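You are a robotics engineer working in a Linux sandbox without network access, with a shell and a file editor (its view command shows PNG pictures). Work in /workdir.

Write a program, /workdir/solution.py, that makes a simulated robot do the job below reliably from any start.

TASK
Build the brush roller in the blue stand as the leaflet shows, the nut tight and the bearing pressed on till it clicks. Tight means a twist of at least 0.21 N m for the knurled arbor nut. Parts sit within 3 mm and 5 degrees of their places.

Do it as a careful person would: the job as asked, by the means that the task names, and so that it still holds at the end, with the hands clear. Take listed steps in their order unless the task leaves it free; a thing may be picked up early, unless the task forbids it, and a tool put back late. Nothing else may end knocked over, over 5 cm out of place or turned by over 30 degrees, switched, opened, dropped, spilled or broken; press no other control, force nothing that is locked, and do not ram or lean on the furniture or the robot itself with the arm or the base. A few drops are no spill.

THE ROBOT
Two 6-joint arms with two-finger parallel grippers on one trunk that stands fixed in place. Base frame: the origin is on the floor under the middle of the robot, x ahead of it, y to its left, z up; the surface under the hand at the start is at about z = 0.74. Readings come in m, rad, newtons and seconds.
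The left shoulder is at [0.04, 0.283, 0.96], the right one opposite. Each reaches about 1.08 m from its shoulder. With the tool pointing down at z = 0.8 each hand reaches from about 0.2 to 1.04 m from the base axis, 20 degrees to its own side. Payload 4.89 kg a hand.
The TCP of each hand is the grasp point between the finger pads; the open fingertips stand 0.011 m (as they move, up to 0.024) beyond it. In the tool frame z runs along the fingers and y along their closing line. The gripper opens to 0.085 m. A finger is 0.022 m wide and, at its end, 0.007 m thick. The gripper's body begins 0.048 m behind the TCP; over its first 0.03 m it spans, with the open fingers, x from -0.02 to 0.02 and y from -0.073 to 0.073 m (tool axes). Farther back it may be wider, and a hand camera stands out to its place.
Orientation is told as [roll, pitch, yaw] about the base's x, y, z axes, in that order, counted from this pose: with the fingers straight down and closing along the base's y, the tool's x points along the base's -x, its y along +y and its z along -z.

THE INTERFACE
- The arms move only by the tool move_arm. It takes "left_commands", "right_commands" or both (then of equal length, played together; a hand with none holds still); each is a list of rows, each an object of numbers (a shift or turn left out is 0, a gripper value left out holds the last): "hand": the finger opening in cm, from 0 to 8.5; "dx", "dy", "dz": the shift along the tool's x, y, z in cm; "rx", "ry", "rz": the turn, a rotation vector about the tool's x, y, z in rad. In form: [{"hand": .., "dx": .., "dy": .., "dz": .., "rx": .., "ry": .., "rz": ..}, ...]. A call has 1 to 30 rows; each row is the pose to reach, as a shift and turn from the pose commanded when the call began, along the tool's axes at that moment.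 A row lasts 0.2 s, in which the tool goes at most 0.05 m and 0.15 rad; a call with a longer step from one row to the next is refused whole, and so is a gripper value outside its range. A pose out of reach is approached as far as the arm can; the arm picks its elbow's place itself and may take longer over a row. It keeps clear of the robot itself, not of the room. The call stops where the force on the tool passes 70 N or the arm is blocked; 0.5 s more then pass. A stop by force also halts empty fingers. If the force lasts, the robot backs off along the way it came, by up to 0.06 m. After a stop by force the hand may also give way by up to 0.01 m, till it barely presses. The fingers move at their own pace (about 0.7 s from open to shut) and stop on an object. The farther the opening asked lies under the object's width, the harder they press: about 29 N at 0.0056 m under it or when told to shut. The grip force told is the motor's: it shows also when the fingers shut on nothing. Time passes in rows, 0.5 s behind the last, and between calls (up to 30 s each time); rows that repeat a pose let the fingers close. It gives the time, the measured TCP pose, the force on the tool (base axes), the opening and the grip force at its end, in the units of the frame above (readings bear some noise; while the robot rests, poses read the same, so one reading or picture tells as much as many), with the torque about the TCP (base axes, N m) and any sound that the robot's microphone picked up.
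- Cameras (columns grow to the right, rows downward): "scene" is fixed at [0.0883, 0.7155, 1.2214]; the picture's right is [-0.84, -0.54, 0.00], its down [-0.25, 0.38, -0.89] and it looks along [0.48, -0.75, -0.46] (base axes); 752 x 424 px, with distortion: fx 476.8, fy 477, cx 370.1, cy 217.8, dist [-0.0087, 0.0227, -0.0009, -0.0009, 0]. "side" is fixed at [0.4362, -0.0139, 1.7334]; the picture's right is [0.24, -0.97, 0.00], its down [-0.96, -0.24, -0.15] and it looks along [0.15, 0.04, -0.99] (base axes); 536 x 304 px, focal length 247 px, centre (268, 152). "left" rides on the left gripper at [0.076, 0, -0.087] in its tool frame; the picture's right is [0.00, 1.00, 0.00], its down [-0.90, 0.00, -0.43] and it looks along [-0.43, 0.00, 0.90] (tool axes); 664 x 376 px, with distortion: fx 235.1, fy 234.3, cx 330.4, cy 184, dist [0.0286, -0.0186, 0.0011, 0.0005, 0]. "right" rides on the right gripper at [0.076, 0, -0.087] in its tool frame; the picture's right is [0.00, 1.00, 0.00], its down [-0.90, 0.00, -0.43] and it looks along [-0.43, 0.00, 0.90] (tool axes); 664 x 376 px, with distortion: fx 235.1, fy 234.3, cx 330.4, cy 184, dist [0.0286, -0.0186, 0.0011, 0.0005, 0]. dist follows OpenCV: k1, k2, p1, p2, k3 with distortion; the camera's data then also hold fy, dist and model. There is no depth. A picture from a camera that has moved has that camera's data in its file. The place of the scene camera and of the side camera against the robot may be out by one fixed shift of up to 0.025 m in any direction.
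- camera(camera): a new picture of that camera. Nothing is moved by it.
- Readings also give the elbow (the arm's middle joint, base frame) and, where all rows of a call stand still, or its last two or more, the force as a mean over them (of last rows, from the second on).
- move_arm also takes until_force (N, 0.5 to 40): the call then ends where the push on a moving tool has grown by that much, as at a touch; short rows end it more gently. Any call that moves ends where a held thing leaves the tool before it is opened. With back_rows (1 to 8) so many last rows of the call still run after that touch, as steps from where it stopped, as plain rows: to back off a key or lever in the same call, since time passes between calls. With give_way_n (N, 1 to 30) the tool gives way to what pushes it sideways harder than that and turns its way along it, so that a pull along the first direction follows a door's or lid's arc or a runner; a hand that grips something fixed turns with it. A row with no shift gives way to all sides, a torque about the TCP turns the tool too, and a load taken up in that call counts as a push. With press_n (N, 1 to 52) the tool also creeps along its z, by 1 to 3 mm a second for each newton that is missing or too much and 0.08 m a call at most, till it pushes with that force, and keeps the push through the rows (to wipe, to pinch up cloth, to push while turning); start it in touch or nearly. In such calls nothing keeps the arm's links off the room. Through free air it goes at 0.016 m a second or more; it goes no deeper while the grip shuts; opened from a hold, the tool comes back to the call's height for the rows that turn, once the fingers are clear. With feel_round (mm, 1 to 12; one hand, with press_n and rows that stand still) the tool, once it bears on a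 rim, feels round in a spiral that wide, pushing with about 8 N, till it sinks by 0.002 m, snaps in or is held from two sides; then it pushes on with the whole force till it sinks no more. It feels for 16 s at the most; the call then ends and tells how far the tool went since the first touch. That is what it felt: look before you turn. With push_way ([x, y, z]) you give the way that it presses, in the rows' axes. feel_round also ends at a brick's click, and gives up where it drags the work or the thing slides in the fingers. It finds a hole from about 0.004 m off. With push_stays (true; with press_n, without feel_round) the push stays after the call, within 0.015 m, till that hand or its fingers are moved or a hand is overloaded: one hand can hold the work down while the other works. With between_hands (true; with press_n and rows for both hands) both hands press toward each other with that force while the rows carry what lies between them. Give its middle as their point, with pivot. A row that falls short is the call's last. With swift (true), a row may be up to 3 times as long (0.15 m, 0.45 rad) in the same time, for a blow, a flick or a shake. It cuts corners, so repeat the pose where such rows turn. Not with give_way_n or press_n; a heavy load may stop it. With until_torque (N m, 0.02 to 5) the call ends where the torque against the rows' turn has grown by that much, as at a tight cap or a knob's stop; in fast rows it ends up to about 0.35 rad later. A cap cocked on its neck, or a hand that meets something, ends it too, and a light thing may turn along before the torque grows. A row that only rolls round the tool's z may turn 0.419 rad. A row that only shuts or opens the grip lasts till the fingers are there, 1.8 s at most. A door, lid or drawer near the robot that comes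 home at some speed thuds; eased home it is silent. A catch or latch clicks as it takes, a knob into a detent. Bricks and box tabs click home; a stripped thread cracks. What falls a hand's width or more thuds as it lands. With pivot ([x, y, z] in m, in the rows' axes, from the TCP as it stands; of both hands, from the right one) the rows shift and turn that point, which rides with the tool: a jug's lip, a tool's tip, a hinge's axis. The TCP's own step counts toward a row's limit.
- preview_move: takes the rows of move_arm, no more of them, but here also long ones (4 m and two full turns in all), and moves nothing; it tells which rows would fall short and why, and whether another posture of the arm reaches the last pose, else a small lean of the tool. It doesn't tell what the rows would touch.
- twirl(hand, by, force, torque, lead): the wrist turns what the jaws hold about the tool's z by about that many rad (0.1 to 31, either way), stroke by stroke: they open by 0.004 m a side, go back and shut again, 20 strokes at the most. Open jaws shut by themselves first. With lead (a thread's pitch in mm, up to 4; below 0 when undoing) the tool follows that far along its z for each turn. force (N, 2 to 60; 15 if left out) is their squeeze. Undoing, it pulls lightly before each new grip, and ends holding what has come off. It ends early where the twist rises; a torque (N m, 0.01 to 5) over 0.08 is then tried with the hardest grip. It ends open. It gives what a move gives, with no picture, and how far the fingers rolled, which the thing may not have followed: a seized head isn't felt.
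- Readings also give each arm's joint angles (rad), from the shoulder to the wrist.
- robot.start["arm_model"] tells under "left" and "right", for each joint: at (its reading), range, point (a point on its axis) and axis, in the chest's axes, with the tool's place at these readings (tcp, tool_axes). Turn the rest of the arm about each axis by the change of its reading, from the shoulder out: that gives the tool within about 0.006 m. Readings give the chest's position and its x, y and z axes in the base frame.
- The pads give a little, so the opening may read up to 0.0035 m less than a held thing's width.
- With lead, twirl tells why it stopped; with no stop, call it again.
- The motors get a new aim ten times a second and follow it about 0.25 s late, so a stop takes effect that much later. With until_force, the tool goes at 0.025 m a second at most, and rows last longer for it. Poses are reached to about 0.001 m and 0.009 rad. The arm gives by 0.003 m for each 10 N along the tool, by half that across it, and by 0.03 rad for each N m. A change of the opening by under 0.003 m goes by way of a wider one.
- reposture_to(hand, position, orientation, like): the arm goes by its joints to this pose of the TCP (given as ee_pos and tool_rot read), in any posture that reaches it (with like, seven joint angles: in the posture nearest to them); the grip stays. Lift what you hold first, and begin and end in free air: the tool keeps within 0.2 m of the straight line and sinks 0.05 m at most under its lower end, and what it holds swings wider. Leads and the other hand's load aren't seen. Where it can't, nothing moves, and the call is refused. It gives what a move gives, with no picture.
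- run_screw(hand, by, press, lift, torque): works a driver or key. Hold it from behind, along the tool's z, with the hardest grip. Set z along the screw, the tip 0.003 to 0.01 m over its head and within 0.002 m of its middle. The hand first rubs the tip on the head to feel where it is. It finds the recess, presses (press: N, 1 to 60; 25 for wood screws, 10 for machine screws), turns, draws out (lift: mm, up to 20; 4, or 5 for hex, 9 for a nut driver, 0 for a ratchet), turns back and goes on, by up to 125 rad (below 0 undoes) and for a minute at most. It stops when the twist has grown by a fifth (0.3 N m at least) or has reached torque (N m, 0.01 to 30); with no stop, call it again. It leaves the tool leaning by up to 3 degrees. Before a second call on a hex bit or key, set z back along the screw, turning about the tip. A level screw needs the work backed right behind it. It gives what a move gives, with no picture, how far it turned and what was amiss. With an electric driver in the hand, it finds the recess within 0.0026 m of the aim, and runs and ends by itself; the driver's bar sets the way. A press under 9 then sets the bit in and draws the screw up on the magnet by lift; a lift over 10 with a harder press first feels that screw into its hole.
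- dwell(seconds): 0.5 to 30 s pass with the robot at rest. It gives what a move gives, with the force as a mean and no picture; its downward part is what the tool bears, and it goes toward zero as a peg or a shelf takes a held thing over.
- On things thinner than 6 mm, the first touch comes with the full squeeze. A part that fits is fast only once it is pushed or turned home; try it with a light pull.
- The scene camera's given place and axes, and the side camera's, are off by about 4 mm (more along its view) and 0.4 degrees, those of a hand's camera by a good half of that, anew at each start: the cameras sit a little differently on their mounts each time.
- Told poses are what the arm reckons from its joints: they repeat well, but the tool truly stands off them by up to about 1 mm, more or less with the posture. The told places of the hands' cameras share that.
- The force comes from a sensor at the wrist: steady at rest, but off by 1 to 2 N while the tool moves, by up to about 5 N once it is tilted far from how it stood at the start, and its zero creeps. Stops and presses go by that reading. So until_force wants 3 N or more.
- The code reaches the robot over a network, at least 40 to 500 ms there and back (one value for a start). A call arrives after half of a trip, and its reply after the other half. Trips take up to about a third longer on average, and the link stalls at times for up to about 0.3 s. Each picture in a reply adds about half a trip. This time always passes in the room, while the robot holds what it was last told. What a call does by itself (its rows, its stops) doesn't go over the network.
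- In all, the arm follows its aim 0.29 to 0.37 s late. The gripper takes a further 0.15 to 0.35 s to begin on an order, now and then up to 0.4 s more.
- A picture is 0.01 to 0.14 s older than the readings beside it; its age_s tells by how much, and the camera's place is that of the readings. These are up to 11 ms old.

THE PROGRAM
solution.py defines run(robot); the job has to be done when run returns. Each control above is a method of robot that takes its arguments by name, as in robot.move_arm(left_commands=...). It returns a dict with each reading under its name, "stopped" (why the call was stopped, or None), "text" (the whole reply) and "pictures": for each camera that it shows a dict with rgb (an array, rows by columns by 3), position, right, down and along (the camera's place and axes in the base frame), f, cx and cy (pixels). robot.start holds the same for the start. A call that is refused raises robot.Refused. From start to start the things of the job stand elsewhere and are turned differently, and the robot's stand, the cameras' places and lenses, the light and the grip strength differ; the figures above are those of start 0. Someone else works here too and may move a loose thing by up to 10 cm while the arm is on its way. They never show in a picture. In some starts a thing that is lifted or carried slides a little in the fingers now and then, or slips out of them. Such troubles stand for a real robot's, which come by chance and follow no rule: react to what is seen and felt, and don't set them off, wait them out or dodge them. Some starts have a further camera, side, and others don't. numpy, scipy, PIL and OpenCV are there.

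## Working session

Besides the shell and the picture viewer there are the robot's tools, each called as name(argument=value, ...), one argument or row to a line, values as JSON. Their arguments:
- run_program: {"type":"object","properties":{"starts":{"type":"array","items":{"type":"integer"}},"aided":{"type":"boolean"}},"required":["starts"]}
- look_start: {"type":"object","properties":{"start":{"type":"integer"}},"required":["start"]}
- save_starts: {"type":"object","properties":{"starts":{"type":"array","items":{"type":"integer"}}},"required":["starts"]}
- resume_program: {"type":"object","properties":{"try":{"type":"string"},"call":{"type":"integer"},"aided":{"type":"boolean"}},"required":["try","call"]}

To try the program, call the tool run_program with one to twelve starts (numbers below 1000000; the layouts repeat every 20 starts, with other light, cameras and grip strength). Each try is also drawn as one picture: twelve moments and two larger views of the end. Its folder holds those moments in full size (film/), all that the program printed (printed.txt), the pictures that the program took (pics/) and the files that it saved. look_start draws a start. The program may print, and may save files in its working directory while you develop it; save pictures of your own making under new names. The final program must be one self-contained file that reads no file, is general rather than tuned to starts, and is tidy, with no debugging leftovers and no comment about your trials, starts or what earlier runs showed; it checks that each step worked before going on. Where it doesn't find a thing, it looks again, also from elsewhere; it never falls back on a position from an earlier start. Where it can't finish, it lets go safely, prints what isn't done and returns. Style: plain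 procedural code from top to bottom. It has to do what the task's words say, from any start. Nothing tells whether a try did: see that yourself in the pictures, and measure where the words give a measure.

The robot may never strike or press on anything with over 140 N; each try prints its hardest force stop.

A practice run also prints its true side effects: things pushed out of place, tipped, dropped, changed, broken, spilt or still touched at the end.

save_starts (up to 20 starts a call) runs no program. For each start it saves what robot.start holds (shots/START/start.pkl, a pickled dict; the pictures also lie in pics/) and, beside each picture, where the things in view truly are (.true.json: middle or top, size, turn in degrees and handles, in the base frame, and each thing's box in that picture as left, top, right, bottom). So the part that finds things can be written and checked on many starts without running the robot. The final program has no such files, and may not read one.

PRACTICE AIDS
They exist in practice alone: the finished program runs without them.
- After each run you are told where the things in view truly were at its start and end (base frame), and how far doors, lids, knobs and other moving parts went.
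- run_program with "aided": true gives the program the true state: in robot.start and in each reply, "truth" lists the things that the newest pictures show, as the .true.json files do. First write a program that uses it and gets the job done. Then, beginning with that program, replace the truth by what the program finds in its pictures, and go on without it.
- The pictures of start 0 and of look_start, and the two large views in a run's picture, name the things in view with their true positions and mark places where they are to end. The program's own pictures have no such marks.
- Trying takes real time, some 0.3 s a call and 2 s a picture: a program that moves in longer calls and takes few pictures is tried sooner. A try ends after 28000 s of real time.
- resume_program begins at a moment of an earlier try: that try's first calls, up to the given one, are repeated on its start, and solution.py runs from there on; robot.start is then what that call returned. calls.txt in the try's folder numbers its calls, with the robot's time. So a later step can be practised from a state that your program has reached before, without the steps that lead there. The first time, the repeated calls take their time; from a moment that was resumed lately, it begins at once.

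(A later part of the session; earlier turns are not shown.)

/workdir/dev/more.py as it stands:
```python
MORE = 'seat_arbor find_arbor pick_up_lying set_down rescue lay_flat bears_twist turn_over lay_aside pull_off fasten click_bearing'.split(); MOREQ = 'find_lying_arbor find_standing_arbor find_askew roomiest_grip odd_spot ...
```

```bash
cd /workdir; for s in 72 81 79 86; do echo == $s; n=$(grep -n DROP runs/027_start$s/log.txt | tail -1 | cut -d: -f1); tail -n +$n runs/027_start$s/log.txt | grep -E 'DROP|odd_spots|find_askew|lay_flat ->|roomiest|TRUTH|grip_part ->|clear_yaw|fetch' | cut -c1-200 | head -60; done
```

```text
== 72
 287.8      DROP brass brush holder [720.3  97.1 820. ] stand [650.2 -49.7 740. ] R[0.  0.  0.1] holder [717.4 110.3 748. ]
 297.4         TRUTH brass wheel brush [0.721, 0.064, 0.768] yaw 179.0 tilt 90 [0.735, 0.801]
 297.4    fetch (brass brush)
 350.8             TRUTH supply carton [1.075, -0.56, 0.79] yaw -94.0 tilt 0 [0.74, 0.84]
 365.9      odd_spots (brass brush (. . . . . . . . . . . . . . . .)) -> ([726.  60. 752.] [750.  68. 752.] [700.  62. 752.] [718.  84. 752.] [678.  -4. 752.] [738.  38. 752.])
 382.3        find_askew ((. . . .) brass brush) -> (2.487 [721.5  65.6 761.3] [  29.3  987.3 -155.9])
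 398.7        find_askew ((. . . .) brass brush) -> (1.694 [734.   69.5 746.7] [   0.   987.2 -159.3])
 415.2        find_askew ((. . . .) brass brush) -> (1.722 [710.9  64.1 765.6] [ 266.9  956.3 -119.4])
 431.2        find_askew ((. . . .) brass brush) -> (1.146 [721.   81.  756.1] [ -49.  -860.2  507.6])
 456.6        find_askew ((. . .) brass brush) -> (0.6196 [690.  -18.  747.4] [999.2   0.  -40. ])
 480.3        find_askew ((. . . .) brass brush) -> (1.229 [727.   55.3 738.1] [439.4 854.8 276.1])
 490.3          roomiest_grip (brass brush [721.5  65.6 761.3]) -> ([721.4  67.3 776.3] R[180.   25.8  93.5] 0.006192)
 544.2        lay_flat -> True
 545.4           TRUTH brass wheel brush [0.5, 0.45, 0.75] yaw -169.0 tilt 180 [0.74, 0.761]
 612.4      odd_spots (brass brush (. . . . . . . . . . . . . . . .)) -> ([500. 448. 752.] [492. 424. 752.] [508. 472. 752.] [482. 466. 752.] [518. 430. 752.] [474. 442. 752.])
 627.1        find_askew ((. . . .) brass brush) -> (7.24 [498.7 449.3 751.7] [   0.    0. 1000.])
 637.5          roomiest_grip (brass brush [498.7 449.3 751.7]) -> ([496.5 449.3 765.7] R[180.   -8.6   1.6] 0.08019)
 692.5        lay_flat -> True
 759.7      odd_spots (brass brush (. . . . . . . . . . . . . . . .)) -> ([470. 448. 752.] [478. 424. 752.] [496. 448. 752.] [452. 430. 752.] [482. 470. 752.] [678.  -4. 752.])
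 774.0        find_askew ((. . . .) brass brush) -> (7.222 [470.3 450.7 752. ] [-40.    0.  999.2])
 782.7          roomiest_grip (brass brush [470.3 450.7 752. ]) -> ([468.1 450.7 766.1] R[-180.     8.6 -179.9] 0.06311)
 830.6        lay_flat -> True
 831.8           TRUTH brass wheel brush [0.468, 0.45, 0.75] yaw 10.0 tilt 180 [0.74, 0.761]
== 81
 332.8      DROP spacer plate [658.5  37.5 830. ] stand [650.6 100.4 740. ] R[0.  0.  0.4] holder [718.7 261.2 748. ]
 342.3         TRUTH spacer ring [0.658, 0.019, 0.745] yaw -54.0 tilt 180 [0.74, 0.751]
 347.4    fetch (spacer)
 352.2        clear_yaw ([658.3  18.3 766. ] 0.042) -> (1.096 -0.001217)
 359.2      grip_part -> False
 368.2        clear_yaw ([658.3  19.  766. ] 0.042) -> (1.099 -0.001485)
 375.3      grip_part -> False
 384.3        clear_yaw ([658.7  18.3 766. ] 0.042) -> (1.098 -0.001736)
 391.3      grip_part -> False
 414.1        find_askew ((. . . .) spacer) -> (4.296 [658.8  19.4 747.5] [   8.9 -142.3  989.8])
 425.1          roomiest_grip (spacer [658.8  19.4 747.5]) -> ([658.8  19.4 765.5] R[-180.    0. -117.] -0.0007199)
 447.4        lay_flat -> False
 475.3        clear_yaw ([658.   18.7 766. ] 0.042) -> (1.095 -0.001351)
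 482.4      grip_part -> False
 491.4        clear_yaw ([658.3  18.7 766. ] 0.042) -> (1.099 -0.001485)
 498.7      grip_part -> False
 507.8        clear_yaw ([658.3  18.7 766. ] 0.042) -> (1.096 -0.001678)
 514.7      grip_part -> False
 537.5        find_askew ((. . . .) spacer) -> (4.396 [658.5  19.4 748.1] [ -25.6 -123.2  992.1])
 549.4          roomiest_grip (spacer [658.5  19.4 748.1]) -> ([658.5  19.4 766.1] R[-180.     0.  -117.1] -0.0008992)
 571.8        lay_flat -> False
 610.8             TRUTH supply carton [1.075, -0.41, 0.79] yaw -94.0 tilt 0 [0.74, 0.84]
 639.0        clear_yaw ([658.3  18.3 766. ] 0.042) -> (1.098 -0.001751)
 645.9      grip_part -> False
 654.9        clear_yaw ([658.7  18.3 766. ] 0.042) -> (1.096 -0.001495)
 662.2      grip_part -> False
 671.0        clear_yaw ([658.7  18.7 766. ] 0.042) -> (1.098 -0.001455)
 678.0      grip_part -> False
 702.8        find_askew ((. . . .) spacer) -> (4.465 [658.8  19.4 748.1] [ -25.6 -123.2  992.1])
 713.7          roomiest_grip (spacer [658.8  19.4 748.1]) -> ([658.8  19.4 766.1] R[-180.    0. -117.] -0.0007172)
 768.1        lay_flat -> True
== 79
 547.7        DROP nut plate [548.2 197.1 850. ] stand [600.5 149.6 740. ] R[0.  0.  0.2] holder [667.7 310.3 748. ]
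 556.4           TRUTH knurled arbor nut [0.537, 0.188, 0.757] yaw -95.0 tilt 90 [0.734, 0.779]
 561.9      fetch (nut)
 630.0        odd_spots (nut (. . . . . . . . . . . . . . . .)) -> ([986. -40. 752.] [686. 282. 752.] [638. 182. 752.] [626. 204. 752.] [550. 166. 752.] [642. 284. 752.])
 651.8          find_askew ((. . .) nut) -> (2.339 [983.9 -58.  752.4] [ 471.6  859.8 -196.1])
 666.7          find_askew ((. . . .) nut) -> (1.572 [674.  281.5 750.4] [   0.   980.1 -198.7])
 683.4          find_askew ((. . .) nut) -> (0.708 [642.1 172.7 757.8] [ 992.8    0.  -119.7])
 697.9          find_askew ((. . .) nut) -> (0.7374 [617.9 201.5 742.4] [ -79.4  976.9 -198.5])
 712.9          find_askew ((. . . .) nut) -> (1.833 [554.  156.7 746.2] [996.8   0.  -79.9])
 729.6          find_askew ((. . . .) nut) -> (1.805 [654.7 286.1 749.6] [  0.  980.1 198.7])
 743.9            roomiest_grip (nut [983.9 -58.  752.4]) -> ([978.2 -66.1 766.8] R[180.  -34.4  54.9] 0.05426)
 769.0          lay_flat -> False
 836.7        odd_spots (nut (. . . . . . . . . . . . . . . .)) -> ([986. -40. 752.] [686. 282. 752.] [638. 182. 752.] [626. 204. 752.] [642. 284. 752.] [642. 156. 752.])
 859.6          find_askew ((. . .) nut) -> (2.267 [983.9 -56.2 756.4] [ 471.6  859.8 -196.1])
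 874.6          find_askew ((. . . .) nut) -> (1.581 [674.  281.4 752.1] [   0.   987.2 -159.3])
 891.6          find_askew ((. . .) nut) -> (0.693 [640.7 194.  743.8] [ 992.8    0.  -119.7])
 905.7          find_askew ((. . .) nut) -> (0.8285 [633.6 203.5 746.7] [ -39.6  970.5 -237.6])
 919.8          find_askew ((. . . .) nut) -> (1.555 [653.3 288.2 743.7] [122.8 764.9 632.3])
 936.8          find_askew ((. . .) nut) -> (0.7624 [644.1 143.3 773.8] [ 992.8    0.  -119.7])
 949.3            roomiest_grip (nut [983.9 -56.2 756.4]) -> ([978.2 -64.3 770.8] R[180.  -34.4  54.9] 0.05088)
 974.5          lay_flat -> False
1044.5        odd_spots (nut (. . . . . . . . . . . . . . . .)) -> ([986. -38. 752.] [686. 282. 752.] [638. 182. 752.] [626. 204. 752.] [642. 284. 752.] [550. 166. 752.])
1068.2          find_askew ((. . .) nut) -> (2.281 [989.1 -57.5 769. ] [ 471.6  859.8 -196.1])
1083.1          find_askew ((. . . .) nut) -> (1.626 [675.3 286.1 750.9] [  0.  980.1 198.7])
1100.3          find_askew ((. . .) nut) -> (0.6922 [641.4 194.  749.8] [ 992.8    0.  -119.7])
1114.5          find_askew ((. . .) nut) -> (0.8221 [633.3 203.5 747.3] [   0.   971.3 -237.7])
1128.7          find_askew ((. . . .) nut) -> (1.549 [658.  282.1 753.7] [   0.   980.1 -198.7])
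1145.8          find_askew ((. . . .) nut) -> (1.888 [554.  158.7 746.2] [996.8   0.  -79.9])
1160.7            roomiest_grip (nut [989.1 -57.5 769. ]) -> ([983.4 -65.5 783.5] R[180.  -34.4  54.8] 0.04148)
1185.7          lay_flat -> False
== 86
1050.6        DROP bearing plate [573.8  39.2 870. ] stand [600.1  99.7 740. ] R[ 0.   0.  -0.2] holder [668.  259.8 748. ]
1059.2           TRUTH ball bearing [0.574, 0.045, 0.757] yaw 108.0 tilt 0 [0.752, 0.762]
1063.2      fetch (bearing)
1129.2        odd_spots (bearing (. . . . . . . . . . . . . . . .)) -> ([578.  46. 752.] [688. 234. 752.] [638. 132. 752.] [970. 328. 752.] [638.  66. 752.] [556. 108. 752.])
1151.2          find_askew ((. . .) bearing) -> (4.002 [573.9  44.9 757.1] [-39.8 -39.1 998.4])
1164.1            roomiest_grip (bearing [573.9  44.9 757.1]) -> ([572.4  42.7 774.5] R[ 180.     8.6 -123.6] 0.006003)
1182.8          lay_flat -> False
1253.9        odd_spots (bearing (. . . . . . . . . . . . . . . .)) -> ([576.  44. 752.] [688. 234. 752.] [638. 132. 752.] [638.  64. 752.] [970. 328. 752.] [642. 106. 752.])
1276.9          find_askew ((. . .) bearing) -> (4.042 [574.   45.3 756.1] [-14.  -54.  998.4])
1292.2            roomiest_grip (bearing [574.   45.3 756.1]) -> ([572.5  43.1 773.5] R[-180.     8.6 -123.8] 0.005766)
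1310.8          lay_flat -> False
1383.7        odd_spots (bearing (. . . . . . . . . . . . . . . .)) -> ([576.  44. 752.] [688. 234. 752.] [638. 132. 752.] [972. 328. 752.] [638.  66. 752.] [556. 108. 752.])
1406.5          find_askew ((. . .) bearing) -> (3.916 [573.7  45.2 757.6] [ 20.  -34.6 999.2])
1421.2            roomiest_grip (bearing [573.7  45.2 757.6]) -> ([572.3  43.  775. ] R[-180.     8.6 -123.6] 0.005705)
1439.9          lay_flat -> False
```

```bash
cd /workdir && awk '$1>=530 && $1<=556' runs/027_start72/log.txt | cut -c1-250; echo; awk '$1>=347 && $1<=360 || $1>=414 && $1<=448 || $1>=713 && $1<=735' runs/027_start81/log.txt | cut -c1-250; echo; awk '$1>=1164 && $1<=1183' runs/027_start86/log.txt | cut -c1-250
```

```text
 532.8              #260 move_ l [475.  449.5 875.5] [0.  0.  0.2] F [-0.6  1.  -0.7] Tz 0.0 w 54.0 19.4 {'until_force': 5} 
 538.9              #261 move_ l [475.3 450.  777.1] [0.  0.  0.2] F [-0.3  0.1 -0.4] Tz -0.01 w 54.0 19.2 {'until_force': 5} stopped in row 27 (left hand): the force on the tool changed by as much as was asked; the commanded pose now lies on the row
 540.5              #262 move_ l [475.2 450.  777.2] [0.  0.  0.2] F [-0.5 -0.1 -0.6] Tz 0.0 w 68.3 0.0  
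 542.6              #263 move_ l [474.5 449.9 985.3] [ 0.  -0.1  0.2] F [-0.5  0.5  0. ] Tz -0.01 w 68.3 0.1  
 544.2              #264 move_ l [474.7 450.  985.2] [ 0.   0.  -0.3] F [-0.6  0.5 -0.3] Tz -0.02 w 85.3 0.1  
 544.2        lay_flat -> True
 545.4      #265 move_ l [485.6 450.2 985.3] [ 0.   0.  -0.2] F [-0.3  0.  -0.6] Tz -0.01 w 85.3 0.2  
 545.4      #266 PIC left
 545.4           TRUTH brass wheel brush [0.5, 0.45, 0.75] yaw -169.0 tilt 180 [0.74, 0.761]
 545.4      take_in () -> (flange[565.7 181.  750.7]0.2)
 545.4      survey (((0.5 -0.22 1.06 0) (0.74 -0.2 1.06 0.2) (0.5 0.28 1.06 0) (0.74 0.28 1.06 0.2)))
 547.9        #267 move_ l [ 450.4  449.5 1060.6] [ 0.  -0.1 -0.2] F [0.  0.7 0. ] Tz -0.03 w 85.3 0.1  
 550.1        #268 move_ r [ 500.4 -219.7 1059.6] [-0.2  0.   0.3] F [ 0.5 -0.5  0.9] Tz -0.01 w 85.3 0.1  
 550.1        #269 PIC right
 552.6        #270 move_ r [ 740.2 -200.1 1059.4] [  0.  -11.3   0.2] F [ 0.6 -0.4  0.4] Tz 0.0 w 85.3 0.1  
 552.6        #271 PIC right
 555.8        #272 move_ r [ 450.  -449.7 1059.8] [-0.1 -0.1  0.2] F [ 1.2 -0.3  0.4] Tz -0.02 w 85.3 0.0  

 347.4      #177 move_ l [620.9 100.8 985.1] [-0.2  0.   0.1] F [-0.1 -0.1  0.4] Tz -0.01 w 85.3 0.0  
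 347.4      #178 PIC left
 347.4      fit ((.) tip) -> ([650.6 100.3 758. ] R[0. 0. 0.] 3.828)
 347.4      fit ((.) spacer) -> ([650.6 100.4 870.8] R[0. 0. 0.] 2.465)
 347.4      fit ((.) spacer) -> ([650.6 100.4 883.9] R[0. 0. 0.] 2.598)
 347.4    shows_on_arbor -> False
 347.4    fetch (spacer)
 349.5      #179 move_ l [673.9  18.4 984.6] [0.1 0.1 0.1] F [-0.3  0.2  0. ] Tz -0.02 w 85.3 0.1  
 349.5      #180 PIC left
 349.5      take_in () -> (spacer[658.3  18.3 750.7]0.4 bearing[617.7  10.3 750. ]2.0 nylon brush[ 720.3 -244.7  761. ]2.1 nut[689.3 -82.  754. ]2.2)
 352.2      #181 move_ l [658.7  18.2 985.3] [0.  0.1 0.1] F [ 0.3 -0.2  0.2] Tz -0.01 w 85.3 0.1  
 352.2      grip_part (left spacer[658.3  18.3 750.7]0.4)
 352.2        clear_yaw ([658.3  18.3 766. ] 0.042) -> (1.096 -0.001217)
 353.9        #182 move_ l [658.6  18.  985.1] [ 0.2 -0.1 63. ] F [ 0.3 -0.4  0. ] Tz 0.0 w 85.3 0.2  
 356.0        #183 move_ l [658.4  18.5 810.8] [ 0.2 -0.1 63. ] F [-0.3 -0.2  0.8] Tz 0.01 w 42.4 0.0  
 356.0        #184 PIC left
 356.0        fit ((.) spacer) -> ([657.6  18.3 750.7] R[0. 0. 0.] 4.499)
 356.0        unlikeness (spacer [657.6  18.3 750.7]) -> 1.855
 359.2        #185 move_ l [658.   18.8 774.1] [ 0.4 -0.2 63. ] F [-0.4 -0.2  2. ] Tz 0.0 w 42.4 0.0 {'until_force': 7} stopped in row 10 (left hand): the force on the tool changed by as much as was asked; the commanded pose now lies on the row's lin
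 359.2        #186 PIC left
 359.2        fit ((.) spacer) -> ([657.8  18.9 750.7] R[0. 0. 0.] 4.354)
 359.2      grip_part -> False
 414.1          #217 move_ l [679.2  88.9 985.5] [-0.1 -0.1  0.1] F [ 0.1 -0.1  0.3] Tz -0.01 w 85.3 0.0  
 414.1          #218 PIC left
 414.1        survey -> (. . . .)
 414.1        find_askew ((. . . .) spacer) -> (4.296 [658.8  19.4 747.5] [   8.9 -142.3  989.8])
 414.1        lay_flat (spacer [658.8  19.4 747.5] [   8.9 -142.3  989.8])
 425.1          #219 move_ l [658.7  19.6 985.2] [-0.2  0.   0. ] F [ 0.  -0.1  0.5] Tz 0.0 w 40.0 0.2  
 425.1          roomiest_grip (spacer [658.8  19.4 747.5]) -> ([658.8  19.4 765.5] R[-180.    0. -117.] -0.0007199)
 426.8          #220 move_ l [658.8  19.8 985.3] [-0.2  0.2 63.2] F [-0.1 -0.5  0.1] Tz 0.0 w 40.0 0.1  
 428.1          #221 move_ l [658.8  19.8 985.3] [-0.2  0.2 63.1] F [ 0.  -0.5  0.1] Tz 0.01 w 40.0 0.0  
 433.4          #222 move_ l [658.8  19.8 875.3] [ 0.3  0.1 63.1] F [ 0.  -0.3  0.4] Tz 0.0 w 40.0 0.2 {'until_force': 5} 
 438.8          #223 move_ l [659.1  19.7 774.8] [ 0.4  0.  63.1] F [-0.6 -0.2  2. ] Tz 0.0 w 40.0 0.6 {'until_force': 5} stopped in row 23 (left hand): the force on the tool changed by as much as was asked; the commanded pose now lies on the row's l
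 440.1          #224 move_ l [659.2  19.7 777.9] [ 0.3  0.1 63.1] F [-0.3 -0.1  0.1] Tz 0.01 w 40.0 0.1  
 442.0          #225 move_ l [659.2  19.8 777.9] [ 0.3  0.1 63.1] F [-0.4 -0.4  0.2] Tz 0.01 w 0.0 32.3  
 447.4          #226 move_ l [659.2  20.  984.6] [ 0.1  0.1 63.1] F [-0.2 -0.5 -0.2] Tz 0.0 w 40.0 0.0  
 447.4        lay_flat -> False
 447.4      survey (((0.5 -0.22 1.06 0) (0.74 -0.2 1.06 0.2) (0.5 0.28 1.06 0) (0.74 0.28 1.06 0.2)))
 713.7          #355 move_ l [658.4  19.2 985.9] [-0.1  0.1 -0.3] F [ 0.  -0.5  0. ] Tz -0.01 w 40.3 0.0  
 713.7          roomiest_grip (spacer [658.8  19.4 748.1]) -> ([658.8  19.4 766.1] R[-180.    0. -117.] -0.0007172)
 715.3          #356 move_ l [658.4  19.2 985.9] [ 0.1 -0.1 62.9] F [-0.2 -0.6  0. ] Tz -0.02 w 40.3 0.2  
 716.6          #357 move_ l [658.5  19.1 984.6] [ 0.1 -0.1 62.8] F [-0.2 -0.3  0. ] Tz -0.02 w 40.3 0.1  
 722.0          #358 move_ l [659.   19.  875.3] [-0.1  0.  63.2] F [ 0.  -0.4  0.5] Tz 0.01 w 40.3 0.1 {'until_force': 5} 
 727.5          #359 move_ l [659.4  18.6 766. ] [-0.1  0.  63.1] F [ 0.  -0.7  0.7] Tz 0.0 w 40.3 0.1 {'until_force': 5} 
 729.4          #360 move_ l [659.4  18.6 765.9] [-0.1  0.  63.1] F [-0.1 -0.5  0.6] Tz 0.0 w 28.1 39.7  
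 734.8          #361 move_ l [659.5  19.1 875.6] [-0.1  0.  63.1] F [ 0.1 -0.8 -0.7] Tz -0.01 w 28.1 39.4 {'until_force': 12} 

1164.1            #599 move_ l [573.7  44.8 985.8] [ 0.   0.2 -0.3] F [ 0.  -0.2 -0.3] Tz -0.02 w 43.9 0.0  
1164.1            roomiest_grip (bearing [573.9  44.9 757.1]) -> ([572.4  42.7 774.5] R[ 180.     8.6 -123.6] 0.006003)
1165.6            #600 move_ l [573.9  45.1 985.8] [ 0.1  0.1 56.7] F [ 0.  -0.3  0.2] Tz -0.01 w 43.9 0.1  
1167.0            #601 move_ l [554.5  16.1 985.4] [-0.1 -8.5 56.5] F [0.7 0.  0.3] Tz 0.0 w 43.9 0.1  
1172.3            #602 move_ l [563.6  30.1 879.2] [-0.2 -8.5 56.5] F [-0.1 -0.1  0.4] Tz -0.01 w 43.9 0.1 {'until_force': 5} 
1176.8            #603 move_ l [570.   39.4 799.8] [ 0.3 -8.9 56.4] F [ 0.  -0.7  0.4] Tz 0.02 w 43.9 0.1 {'until_force': 5} stopped in row 19 (left hand): the force on the tool changed by as much as was asked; the commanded pose now lies on the row'
1178.0            #604 move_ l [569.7  39.4 802.9] [ 0.2 -8.8 56.4] F [ 0.2 -0.1  0.1] Tz 0.0 w 43.9 0.1  
1182.8            #605 move_ l [554.9  16.8 985.3] [-0.2 -8.5 56.5] F [ 0.2 -0.2  0. ] Tz -0.01 w 43.9 0.1  
1182.8          lay_flat -> False
1182.8        survey (((0.5 -0.22 1.06 0) (0.74 -0.2 1.06 0.2) (0.5 0.28 1.06 0) (0.74 0.28 1.06 0.2)))
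```

```bash
cd /workdir && ls dev runs | head -100 && wc -l dev/main.py && cat dev/mk.sh
```

```text
dev:
__pycache__
base.py
cases.py
data.py
debug.py
drops.py
exp_drop.py
exp_drop2.py
exp_drop3.py
exp_flipb.py
exp_flipn.py
exp_nut.py
exp_nut2.py
exp_rings.py
fixcases.py
fixcases2.py
geo.py
main.py
mk.sh
mont.py
more.py
mounts.pkl
resume.py
runlog.py
show.py
summ.py
t_arb.py
t_arbor.py
t_arbor2.py
t_arbor3.py
t_arbor4.py
t_cal.py
t_close.py
t_crops.py
t_dims.py
t_find.py
t_find2.py
t_flip.py
t_hand.py
t_ik.py
t_miss.py
t_nutrim.py
t_odd.py
t_odd2.py
t_odd3.py
t_odd4.py
t_odd5.py
t_odd6.py
t_reach.py
t_seat.py
t_seat2.py
t_seat3.py
t_seat4.py
t_seat5.py
t_stats.py
v0.py
v1.py
v2.py
v3.py
v3b.py
v4.py
v5.py

runs:
002_start1
003_start6
004_start6
005_start6
006_start6
007_start6
008_start6
009_start6
010_start6
012_start13
012_start22
012_start32
012_start39
012_start7
012_start9
013_start6
013_start7
014_start6
015_start40
015_start41
015_start42
015_start43
015_start44
015_start45
015_start48
015_start50
016_start60
016_start61
016_start62
016_start63
016_start64
016_start65
016_start66
016_start67
016_start68
1247 dev/main.py
#!/bin/bash
cd /workdir
if [ "$1" = clean ]; then cp dev/main.py solution.py; else (cat dev/main.py; echo "MORE=open"; ) >/dev/null; (cat dev/main.py; echo; cat dev/more.py; cat dev/debug.py) > solution.py; fi
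python3 -m py_compile solution.py && rm -rf __pycache__ && wc -l solution.py
```

```bash
cd /workdir && sed -n 1,460p dev/main.py
```

```text
"""Builds the brush roller: arbor into the stand, rings on in the leaflet's order, nut tight, bearing clicked on.

Things are found with the hand cameras: by their colour against the wooden table first, then by fitting their edges.
Lengths are in m. A ring's place is the middle of its top face, the arbor's the middle of its foot.
"""
import re

import cv2
import numpy as np
from scipy.optimize import least_squares
from scipy.spatial.transform import Rotation

ORDER = ('flange', 'steel brush', 'spacer', 'brass brush', 'spacer', 'nylon brush', 'flange', 'nut', 'bearing')

# Sizes, the radii of the circles seen on top, and the colours of face and rim against the wood (see TINT).
BRUSH = dict(radius=0.0275, height=0.021, circles=(0.016, 0.0085), wall=False)
PARTS = {
    'flange': dict(radius=0.021, height=0.0107, circles=(0.0207, 0.0088), wall=True,
                   face=(-0.8, -0.19, -0.43), rim=(-0.8, -0.14, -0.33)),
    'spacer': dict(radius=0.014, height=0.0107, circles=(0.0137, 0.0085), wall=True,
                   face=(0.22, -0.18, -0.4), rim=(-0.18, -0.01, -0.03)),
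    'steel brush': dict(BRUSH, face=(-0.2, -0.55, -1.15), rim=(-0.15, -0.26, -0.6)),
    'brass brush': dict(BRUSH, face=(0.02, 0.01, 1.0), rim=(-0.76, 0.11, 1.33)),
    'nylon brush': dict(BRUSH, face=(-0.4, 0.95, 0.2), rim=(-0.85, 0.8, 0.16)),
    'nut': dict(radius=0.0165, height=0.014, circles=(0.0163, 0.0087), wall=True,
                face=(-0.1, -0.03, 0.06), rim=(-0.35, 0.03, 0.13)),
    'bearing': dict(radius=0.016, height=0.010, circles=(0.0158, 0.0135, 0.009, 0.0062), wall=False,
                    face=(0.05, 0.21, 0.03), rim=(-0.2, -0.01, -0.07)),
}
# The stand's plate, block and socket: half length, half width, height.
PLATE, BLOCK, SOCKET = (0.0498, 0.060, 0.0125), (0.0262, 0.0262, 0.050), (0.0079, 0.0079, 0.050)
# Heights on the arbor over its foot.
SQUARE, COLLAR, GRIP, THREAD, SHOULDER, ARBOR = 0.032, 0.040, 0.147, 0.158, 0.164, 0.182
SHAFT, STUB, LEAD = 0.016, 0.012, 0.002
HOLDER = 0.008
TIGHT = 0.21

TABLE = 0.74
FOOT = TABLE + BLOCK[2] - SQUARE
TRAVEL = FOOT + ARBOR + 0.045
HIGH = 1.08
PALM = 0.046
MEETING = np.array([0.5, 0.0, 1.08])
UP = np.array([0.0, 0.0, 1.0])
LEVEL = np.eye(3)
DOWN = np.diag([-1.0, 1.0, -1.0])
CELL = 0.002
MAP = np.stack(np.meshgrid(np.arange(0.15, 1.15, CELL), np.arange(-0.75, 0.75, CELL), [0.0], indexing='ij'), -1)[:, :, 0]
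# Log RGB to brightness, redness and yellowness.
TINT = np.array([[1 / 3, 1 / 3, 1 / 3], [1, -1, 0], [0.5, 0.5, -1]], np.float32)
# Where the hands look from, round by round: x, y, z and forward tilt.
LOOKOUTS = (
    ((0.50, -0.22, 1.06, 0.0), (0.74, -0.20, 1.06, 0.2), (0.50, 0.28, 1.06, 0.0), (0.74, 0.28, 1.06, 0.2)),
    ((0.62, -0.38, 1.0, 0.0), (0.76, -0.05, 1.0, 0.2), (0.52, -0.03, 1.0, 0.0),
     (0.52, 0.15, 1.0, 0.0), (0.78, 0.15, 1.0, 0.2), (0.66, 0.44, 1.0, 0.0)),
    ((0.36, -0.25, 1.02, 0.0), (0.80, -0.35, 1.02, 0.3), (0.64, -0.12, 1.02, 0.0),
     (0.64, 0.10, 1.02, 0.0), (0.80, 0.40, 1.02, 0.3), (0.36, 0.25, 1.02, 0.0)),
)


# ---------------------------------------------------------------- pictures

def turned(roll=0.0, pitch=0.0, yaw=0.0):
    return Rotation.from_euler('xyz', [roll, pitch, yaw]).as_matrix()


def at_height(place, z):
    return np.array([place[0], place[1], z])


def apart(a, b):
    return np.hypot(a[0] - b[0], a[1] - b[1])


def distance_to(place):
    return np.hypot(MAP[..., 0] - place[0], MAP[..., 1] - place[1])


def against_wood(rgb):
    """Each pixel's tint less that of the bare table round it, which takes out the light and the colour cast."""
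    tint = np.log(rgb + 4) @ TINT.T
    woody = (np.abs(tint[..., 1] - 0.23) < 0.15) & (np.abs(tint[..., 2] - 0.5) < 0.25)
    woody[int(0.55 * len(rgb)):] = False
    usual = np.median(tint[woody] if woody.any() else tint[0], 0)
    weight = (np.abs(tint - usual) < [0.7, 0.07, 0.13]).all(-1).astype(np.float32)[..., None] + 1e-4
    nearby = cv2.GaussianBlur(weight * np.where(weight > 1, tint, usual), (0, 0), 22)
    return tint - nearby / cv2.GaussianBlur(weight, (0, 0), 22)[..., None]


def remount(view, mount):
    """The view with its camera shifted and turned on its mount."""
    axes = Rotation.from_rotvec(mount[3:]).as_matrix() @ view['told axes']
    return dict(view, axes=axes, eye=view['told eye'] + mount[:3] @ view['told axes'])


def make_view(picture, mount):
    rgb = cv2.GaussianBlur(picture['rgb'].astype(np.float32), (0, 0), 0.6)
    view = {'tint': against_wood(rgb),
            'across': cv2.Scharr(rgb, cv2.CV_32F, 1, 0) / 32,
            'downward': cv2.Scharr(rgb, cv2.CV_32F, 0, 1) / 32,
            'told eye': np.array(picture['position'], float),
            'told axes': np.array([picture['right'], picture['down'], picture['along']], float),
            'focal': np.array([picture['f'], picture.get('fy', picture['f'])]),
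            'centre': np.array([picture['cx'], picture['cy']]) - 1.0,
            'dist': picture.get('dist', np.zeros(5))}
    return remount(view, mount)


def project(view, points):
    local = (points - view['eye']) @ view['axes'].T
    depth = np.maximum(local[..., 2], 1e-3)
    x, y = local[..., 0] / depth, local[..., 1] / depth
    k1, k2, p1, p2, k3 = view['dist']
    r2 = np.minimum(x * x + y * y, 3.0)
    gain = 1 + r2 * (k1 + r2 * (k2 + r2 * k3))
    bent = np.stack([x * gain + 2 * p1 * x * y + p2 * (r2 + 2 * x * x),
                     y * gain + 2 * p2 * x * y + p1 * (r2 + 2 * y * y)], -1)
    return bent * view['focal'] + view['centre']


def sample(image, pixels):
    flat = np.clip(pixels, -9, 9999).reshape(-1, 2).astype(np.float32)
    padded = np.pad(flat, ((0, -len(flat) % 1024), (0, 0))).reshape(-1, 1024, 2)
    values = cv2.remap(image, padded, None, cv2.INTER_LINEAR)
    return values.reshape(-1, 3)[:len(flat)].reshape(*pixels.shape[:-1], 3)


def in_sight(view, points):
    """Whether points show in the part of the picture that the fingers leave free, and not too slantwise."""
    height, width = view['tint'].shape[:2]
    share = project(view, points) / [width, height]
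    steep = np.linalg.norm((points - view['eye'])[..., :2], axis=-1) < 1.3 * (view['eye'][2] - points[..., 2])
    return steep & (np.abs(share - [0.5, 0.28]) < [0.495, 0.275]).all(-1)


# ---------------------------------------------------------------- fitting edges

def arc(radius, z, middle=0.0, span=2 * np.pi, pieces=12):
    angle = middle + span * ((np.arange(pieces)[:, None] + np.linspace(0, 1, 5)) / pieces - 0.5)
    return np.stack([radius * np.cos(angle), radius * np.sin(angle), np.full_like(angle, z)], -1)


def straight(a, b, pieces):
    share = (np.arange(pieces)[:, None] + np.linspace(0, 1, 5)) / pieces
    return np.array(a) + share[..., None] * (np.array(b) - np.array(a))


def stand_outline(eye):
    lines = []
    for (x, y, top), pieces in ((PLATE, 8), (BLOCK, 5), (SOCKET, 2)):
        corners = np.array([[x, y], [-x, y], [-x, -y], [x, -y]])
        for a, b in zip(corners, np.roll(corners, 1, 0)):
            z = 0.0 if top == PLATE[2] and (eye[:2] - (a + b) / 2) @ (a + b) > 0 else top
            side = straight([*(a + 0.05 * (b - a)), z], [*(b + 0.05 * (a - b)), z], pieces)
            sight = side[:, 2, None] + np.linspace(0, 1, 80)[:, None] * (eye - side[:, 2, None])
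            hidden = (np.abs(sight) < np.add(BLOCK, 0.004)).all(-1).any(-1)
            lines.append(side[~hidden | (top == BLOCK[2])])
    return lines


def outline(kind, eye):
    """Short pieces of a thing's edges as they show from the eye, all in the thing's own axes."""
    facing = np.arctan2(eye[1], eye[0])
    if kind == 'stand':
        lines = stand_outline(eye)
    elif kind == 'tip':
        lines = [arc(0.0047, ARBOR, facing, pieces=8), arc(0.006, ARBOR - 0.0013, facing, 4.4, 6)]
    elif kind == 'arbor':
        lines = [arc(0.0138, COLLAR, facing, 4.4, 8), arc(0.0073, SHOULDER - 0.001, facing, 2.6, 4),
                 arc(0.0047, ARBOR, facing, pieces=8)]
        for side in turned(yaw=facing)[:, 1] * [[1], [-1]]:
            lines.append(straight(0.0078 * side + 0.05 * UP, 0.0078 * side + 0.13 * UP, 6))
            lines.append(straight(0.006 * side + 0.168 * UP, 0.006 * side + 0.18 * UP, 2))
    else:
        part = PARTS[kind]
        near, far = (0.0, 0.0004 - part['height']) if eye[2] > 0 else (-part['height'], -0.0004)
        lines = [arc(radius, near, facing) for radius in part['circles']]
        if part['wall'] and np.hypot(eye[0], eye[1]) > 2 * part['radius']:
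            lines.append(arc(part['circles'][0], far, facing, 2.0, 4))
    return np.concatenate(lines)


def edge_pixels(view, lines):
    pixels = project(view, lines)
    step = np.diff(pixels, axis=-2)
    normal = step[..., ::-1] * [1, -1] / (np.linalg.norm(step, axis=-1, keepdims=True) + 1e-9)
    return (pixels[..., 1:, :] + pixels[..., :-1, :]) / 2, normal


def contrast(view, middle, normal):
    change = sample(view['across'], middle) * normal[..., :1] + sample(view['downward'], middle) * normal[..., 1:]
    return np.linalg.norm(change.mean(-2), axis=-1)


def fit(views, kind, place, frame, shift, turn=(0, 0, 0), step=0.001, rounds=3):
    """Searches shifts and turns along the frame's axes, ever finer, for the pose with the sharpest edges."""
    outlines = [outline(kind, frame.T @ (view['eye'] - place)) for view in views]
    reach, best = np.array([*shift, *turn], float), np.zeros(6)
    steps = step * np.repeat([1.0, 8 if kind == 'arbor' else 25 if kind == 'stand' else 60], 3)
    for _ in range(rounds):
        spans = [np.arange(-round(far / each), round(far / each) + 1) * each for far, each in zip(reach, steps)]
        trials = best + np.stack(np.meshgrid(*spans, indexing='ij'), -1).reshape(-1, 6)
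        places, frames = place + trials[:, :3] @ frame.T, frame @ Rotation.from_rotvec(trials[:, 3:]).as_matrix()
        sharpness = np.zeros(len(trials))
        for view, lines in zip(views, outlines):
            for some in np.array_split(np.arange(len(trials)), len(trials) // 1000 + 1):
                points = lines.reshape(-1, 3) @ frames[some].transpose(0, 2, 1) + places[some, None]
                sharpness[some] += np.sqrt(contrast(view, *edge_pixels(view, points.reshape(-1, *lines.shape)))).mean(-1)
        k = sharpness.argmax()
        best, reach, steps = trials[k], steps * (reach > 0), steps / 3
    return places[k], frames[k], sharpness[k] / len(views)


def fit_mount(views, place, frame):
    """How the camera truly sits on its mount, and where the stand is, from views of the stand from two sides."""
    poses = [fit([view], 'stand', place, frame, (0.009, 0.009, 0), (0, 0, 0.025), rounds=2)[:2] for view in views]
    guess = np.array([0, 0, 0, 0, 0, 0, place[0], place[1], np.arctan2(frame[1, 0], frame[0, 0])])

    def misses(guess, edges):
        all_misses = [0.6 * guess[:6] / np.repeat([0.002, 0.004], 3)]
        for view, points, found, normals in edges:
            points = at_height(guess[6:], TABLE) + points @ turned(yaw=guess[8]).T
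            miss = ((project(remount(view, guess[:6]), points) - found) * normals).sum(1)
            all_misses.append(miss / (1 + (miss / 0.5) ** 2) ** 0.25)
        return np.concatenate(all_misses)

    for reach in (3.0, 2.0, 2.0, 1.5):
        edges, shifts = [], np.linspace(-reach, reach, 41)
        for view, (place, frame) in zip(views, poses):
            view = remount(view, guess[:6])
            lines = outline('stand', frame.T @ (view['eye'] - place))
            middle, normal = edge_pixels(view, place + lines @ frame.T)
            strength = contrast(view, middle + shifts[:, None, None, None] * normal, normal)
            best = strength.argmax(0)
            good = (best > 0) & (best < len(shifts) - 1) & (strength.max(0) > 1.5)
            found = middle.mean(1) + shifts[best, None] * normal.mean(1)
            edges.append((view, lines[good, 2], found[good], normal.mean(1)[good]))
        result = least_squares(misses, guess, x_scale=0.001, args=(edges,))
        guess = result.x
        poses = [(at_height(guess[6:], TABLE), turned(yaw=guess[8]))] * len(views)
    return guess[:6], poses[0], np.median(np.abs(result.fun))


# ---------------------------------------------------------------- finding things

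def overhead(view, height):
    """The picture laid on the map at this height over the table, and which of the map it covers."""
    points = MAP + (TABLE + height) * UP
    return sample(view['tint'], project(view, points)), in_sight(view, points)


def share_of_views(views, height, test):
    maps = [overhead(view, height) for view in views]
    return sum(1.0 * (test(tint) & seen) for tint, seen in maps) / np.maximum(sum(1 * seen for _, seen in maps), 1)


def is_wood(tint):
    return (np.abs(tint - [-0.1, 0, 0]) < [0.5, 0.1, 0.2]).all(-1)


def is_blue(tint):
    return (tint[..., 1] < -0.55) & (tint[..., 2] < -0.8)


def is_grey(tint):
    return (np.abs(tint[..., 1:] - [-0.2, -0.42]) < [0.16, 0.28]).all(-1)


def is_steel(tint):
    return (tint[..., 1] > -0.45) & (tint[..., 2] < -0.17)


def is_backdrop(tint):
    return is_wood(tint) | is_blue(tint)


def without_specks(mask, width):
    kernel = np.ones([int(width / CELL) | 1] * 2, np.uint8)
    return cv2.morphologyEx(mask.astype(np.uint8), cv2.MORPH_OPEN, kernel) > 0


def bare_table(view):
    tint, seen = overhead(view, 0.0)
    return without_specks(is_wood(tint) & seen, 0.018)


def ring_mean(image, inner, outer):
    reach = np.arange(-int(outer / CELL), int(outer / CELL) + 1) * CELL
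    radius = np.hypot(reach, reach[:, None])
    kernel = ((radius >= inner) & (radius <= outer)).astype(np.float32)
    return cv2.filter2D(image.astype(np.float32), -1, kernel / kernel.sum())


def peaks(score, least, count):
    """The best cells of a map, well apart."""
    score, cells = score.copy(), []
    while len(cells) < count and score.max() > least:
        cells.append(np.unravel_index(score.argmax(), score.shape))
        score[distance_to(MAP[cells[-1]]) < 0.025] = least
    return cells


def colour_miss(tint, kind, zone):
    expected = np.array(PARTS[kind][zone])
    slack = np.array([0.28, 0.05, 0.1]) + [0.1, 0.2, 0.2] * np.abs(expected)
    return (((tint - expected) / slack) ** 2).sum(-1) * (0.4 if kind == 'bearing' else 1)


def tints_round(view, place, radius, middle=0.0, span=2 * np.pi):
    """The tints along an arc; near the camera over a wider band, so that they blur as they do from afar."""
    band = 0.0042 * np.sqrt(max(0, 1 - (np.linalg.norm(view['eye'] - place) / 0.25) ** 2))
    points = [arc(radius + off, 0.0, middle, span).reshape(-1, 3) for off in np.linspace(-band, band, 7)]
    return sample(view['tint'], project(view, place + np.array(points))).mean(0)


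def unlikeness(view, kind, place, sharpness):
    """How little the picture at this place looks like such a part: under 5 it passes for one."""
    bore, face, rim = (tints_round(view, place, radius) for radius in (0.003, 0.0115, 0.0185))
    colours = colour_miss(face, kind, 'face').mean() + 0.5 * colour_miss(rim.mean(0), kind, 'rim')
    too_light = max(0, bore[:, 0].mean() + (1.0 if kind == 'nut' else 0.3))
    return colours + 15 * too_light + 5 * max(0, 4 - sharpness)


def find_parts(view):
    found = []
    for kind, part in PARTS.items():
        tint, seen = overhead(view, part['height'])
        crowded = 15 * np.maximum(0, 0.45 - ring_mean(is_wood(tint), 0.034, 0.042))
        miss = ring_mean(np.minimum(colour_miss(tint, kind, 'face'), 20), 0.010, 0.013) + crowded
        miss += 6 * np.maximum(ring_mean(tint[..., 0], 0, 0.005) + 1.3, 0) + 99 * (ring_mean(seen, 0, 0.02) < 0.99)
        for cell in peaks(-miss, -8, 6):
            place = at_height(MAP[cell], TABLE + part['height'])
            place, _, sharpness = fit([view], kind, place, LEVEL, (0.004, 0.004, 0), rounds=2)
            found.append(dict(kind=kind, place=place, miss=unlikeness(view, kind, place, sharpness) + crowded[cell]))
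    kept = []
    for part in sorted(found, key=lambda part: part['miss']):
        if part['miss'] < 5 and all(apart(part['place'], other['place']) > 0.025 for other in kept):
            kept.append(part)
    return kept


def steepest(views, place):
    """The view that shows this place best, or None."""
    showing = [view for view in views if in_sight(view, place + arc(0.025, 0.0)).all()]
    return min(showing, key=lambda view: apart(view['eye'], place), default=None)


def find_stand(views):
    blue, wood = share_of_views(views, PLATE[2], is_blue), share_of_views(views, PLATE[2], is_wood)
    score = np.minimum(ring_mean(blue, 0.036, 0.05), 0.7) + ring_mean(wood, 0.085, 0.1) - ring_mean(wood, 0, 0.055)
    for cell in peaks(score, 1.0, 2):
        place = at_height(MAP[cell], TABLE)
        view = steepest(views, place)
        if view:
            place, frame, _ = fit([view], 'stand', place, LEVEL, (0.016, 0.016, 0), (0, 0, np.pi / 2), 0.002, 1)
            place, frame, sharpness = fit([view], 'stand', place, frame, (0.003, 0.003, 0), (0, 0, 0.05), rounds=2)
            if sharpness > 2.7:
                return place, frame
    return None


def find_holders(views):
    """Places that look like the arbor's grey holder, the likeliest first."""
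    grey, wood = share_of_views(views, HOLDER, is_grey), share_of_views(views, HOLDER, is_wood)
    score = ring_mean(grey, 0, 0.026) + ring_mean(wood, 0.04, 0.05) - ring_mean(wood, 0.021, 0.025)
    return [at_height(MAP[cell], TABLE + HOLDER) for cell in peaks(score, 1.1, 3)]


def find_lying_arbor(views, area):
    """The middle of the arbor and its heading from foot to top if it lies in this area of the map, else None."""
    # Its shape from above, zone by zone: weight, from and to along it, from and to beside it.
    zones = ((1.0, 0.0, ARBOR, 0.0, 0.005), (-1.0, 0.0, ARBOR, 0.015, 0.021), (0.3, SQUARE, COLLAR, 0.008, 0.014),
             (-0.15, 0.012, 0.027, 0.01, 0.014), (-0.15, 0.045, 0.06, 0.01, 0.014),
             (-0.1, -0.014, -0.002, 0.0, 0.008), (-0.1, ARBOR + 0.002, ARBOR + 0.014, 0.0, 0.008))
    covered = (1 - share_of_views(views, 0.012, is_backdrop)).astype(np.float32)
    grid = np.stack(np.meshgrid(*[np.arange(-55, 56) * CELL] * 2, indexing='ij'), -1)
    found, best = None, 0.7
    for heading in np.arange(0, 2 * np.pi, 0.04):
        along, beside = (grid @ turned(yaw=heading)[:2, :2] + [ARBOR / 2, 0]).transpose(2, 0, 1)
        kernel = np.zeros(along.shape, np.float32)
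        for weight, start, end, inner, outer in zones:
            zone = (along >= start) & (along <= end) & (np.abs(beside) >= inner) & (np.abs(beside) <= outer)
            kernel += weight * zone / zone.sum()
        score = cv2.filter2D(covered, -1, kernel, borderType=cv2.BORDER_REPLICATE) * area
        for cell in peaks(score, best, 1):
            found, best = (at_height(MAP[cell], TABLE + 0.011), heading), score[cell]
    return found


def find_standing_arbor(views, near):
    """The foot of the arbor and no heading if it stands about here, on the table or on anything low, else None."""
    lifts, scores = np.arange(0, BLOCK[2] + 0.001, 0.005), []
    for lift in lifts:
        # The polished shaft mirrors the table; only the tip, the thread and the collar show as steel.
        score = 0
        for z, inner, outer in ((ARBOR, 0.0, 0.004), (GRIP, 0.0, 0.005), (COLLAR, 0.009, 0.013)):
            steel = share_of_views(views, lift + z, is_steel)
            score += (ring_mean(steel, inner, outer) - 0.5 * ring_mean(steel, 0.017, 0.022)) / 3
        scores.append(score * (distance_to(near) < 0.15))
    score, lift = np.max(scores, 0), lifts[np.argmax(scores, 0)]
    for cell in peaks(score, 0.65, 3):
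        place = at_height(MAP[cell], TABLE + lift[cell])
        showing = [view for view in views if in_sight(view, place + 0.1 * UP)]
        if len(showing) > 1:
            place, _, sharpness = fit(showing, 'arbor', place, LEVEL, (0.004, 0.004, 0.012), step=0.002)
            if sharpness * score[cell] > 2.2:
                return place, None
    return None


def stands_out(view, kind, place, frame):
    """From 0 to 1: how well a ring in this pose fills its outline in the picture and has only backdrop round it."""
    part, eye = PARTS[kind], frame.T @ (view['eye'] - place)
    rims = np.concatenate([arc(part['radius'], z) for z in (0.0, -part['height'])]).reshape(-1, 3)
    hull = cv2.convexHull(np.clip(project(view, place + rims @ frame.T), -999, 999).round().astype(np.int32))
    shape = cv2.fillConvexPoly(np.zeros(view['tint'].shape[:2], np.uint8), hull, 1)
    halo = cv2.dilate(shape, np.ones((9, 9))) > cv2.dilate(shape, np.ones((3, 3)))
    if not halo.any():
        return 0.0
    filled = 1 - is_backdrop(view['tint'][shape > 0]).mean()
    if abs(eye[2]) > 0.5 * np.linalg.norm(eye):
        # The nut and the bearing are much like the wood, but their faces tell. A slanted face is lighter or darker.
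        face = place + arc(0.0112, 0.0 if eye[2] > 0 else -part['height']) @ frame.T
        tints = part['face'] + (sample(view['tint'], project(view, face)) - part['face']) * [0.4, 1, 1]
        filled = max(filled, 1 - np.minimum(colour_miss(tints, kind, 'face'), 20).mean() / 8)
    return filled * is_backdrop(view['tint'][halo]).mean()


def find_askew(views, kind, spot):
    """How much this spot looks like such a ring, however it lies, and the middle and the axis that fit best."""
    half, rough, fine = PARTS[kind]['height'] / 2, [], []
    for tilt, count, step in ((0.0, 1, 0.0), (0.4, 6, np.pi / 3), (0.8, 10, np.pi / 5), (np.pi / 2, 8, np.pi / 8)):
        for frame in (turned(pitch=tilt, yaw=k * step) for k in range(count)):
            place = at_height(spot, TABLE + 0.017) + half * frame[:, 2]
            rough.append(fit(views, kind, place, frame, (0.012, 0.012, 0.012), step=0.002, rounds=1))
    for place, frame, _ in sorted(rough, key=lambda pose: -pose[2])[:6]:
        place, frame, sharpness = fit(views, kind, place, frame, (0.002, 0.002, 0.002), (0.24, 0.24, 0), 0.002, 2)
        share = np.mean([stands_out(view, kind, place, frame) for view in views])
        fine.append((sharpness, share, place - half * frame[:, 2], frame[:, 2]))
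    _, _, middle, axis = max(fine, key=lambda pose: pose[0] + pose[1])
    return max(sharpness * share for sharpness, share, _, _ in fine), middle, axis


# ---------------------------------------------------------------- moving

def reading(arm, name):
    return np.array(arm['reply'][arm['name'] + '_' + name])


def measured_pose(arm):
    return reading(arm, 'ee_pos'), turned(*reading(arm, 'tool_rot')) @ DOWN


def yaw_of(frame):
    return np.arctan2(-frame[0, 1], frame[1, 1])


def wrist(arm):
    """How far the hand is yawed from the middle of its wrist's range."""
    return arm['side'] * reading(arm, 'joint angles')[-1]
```

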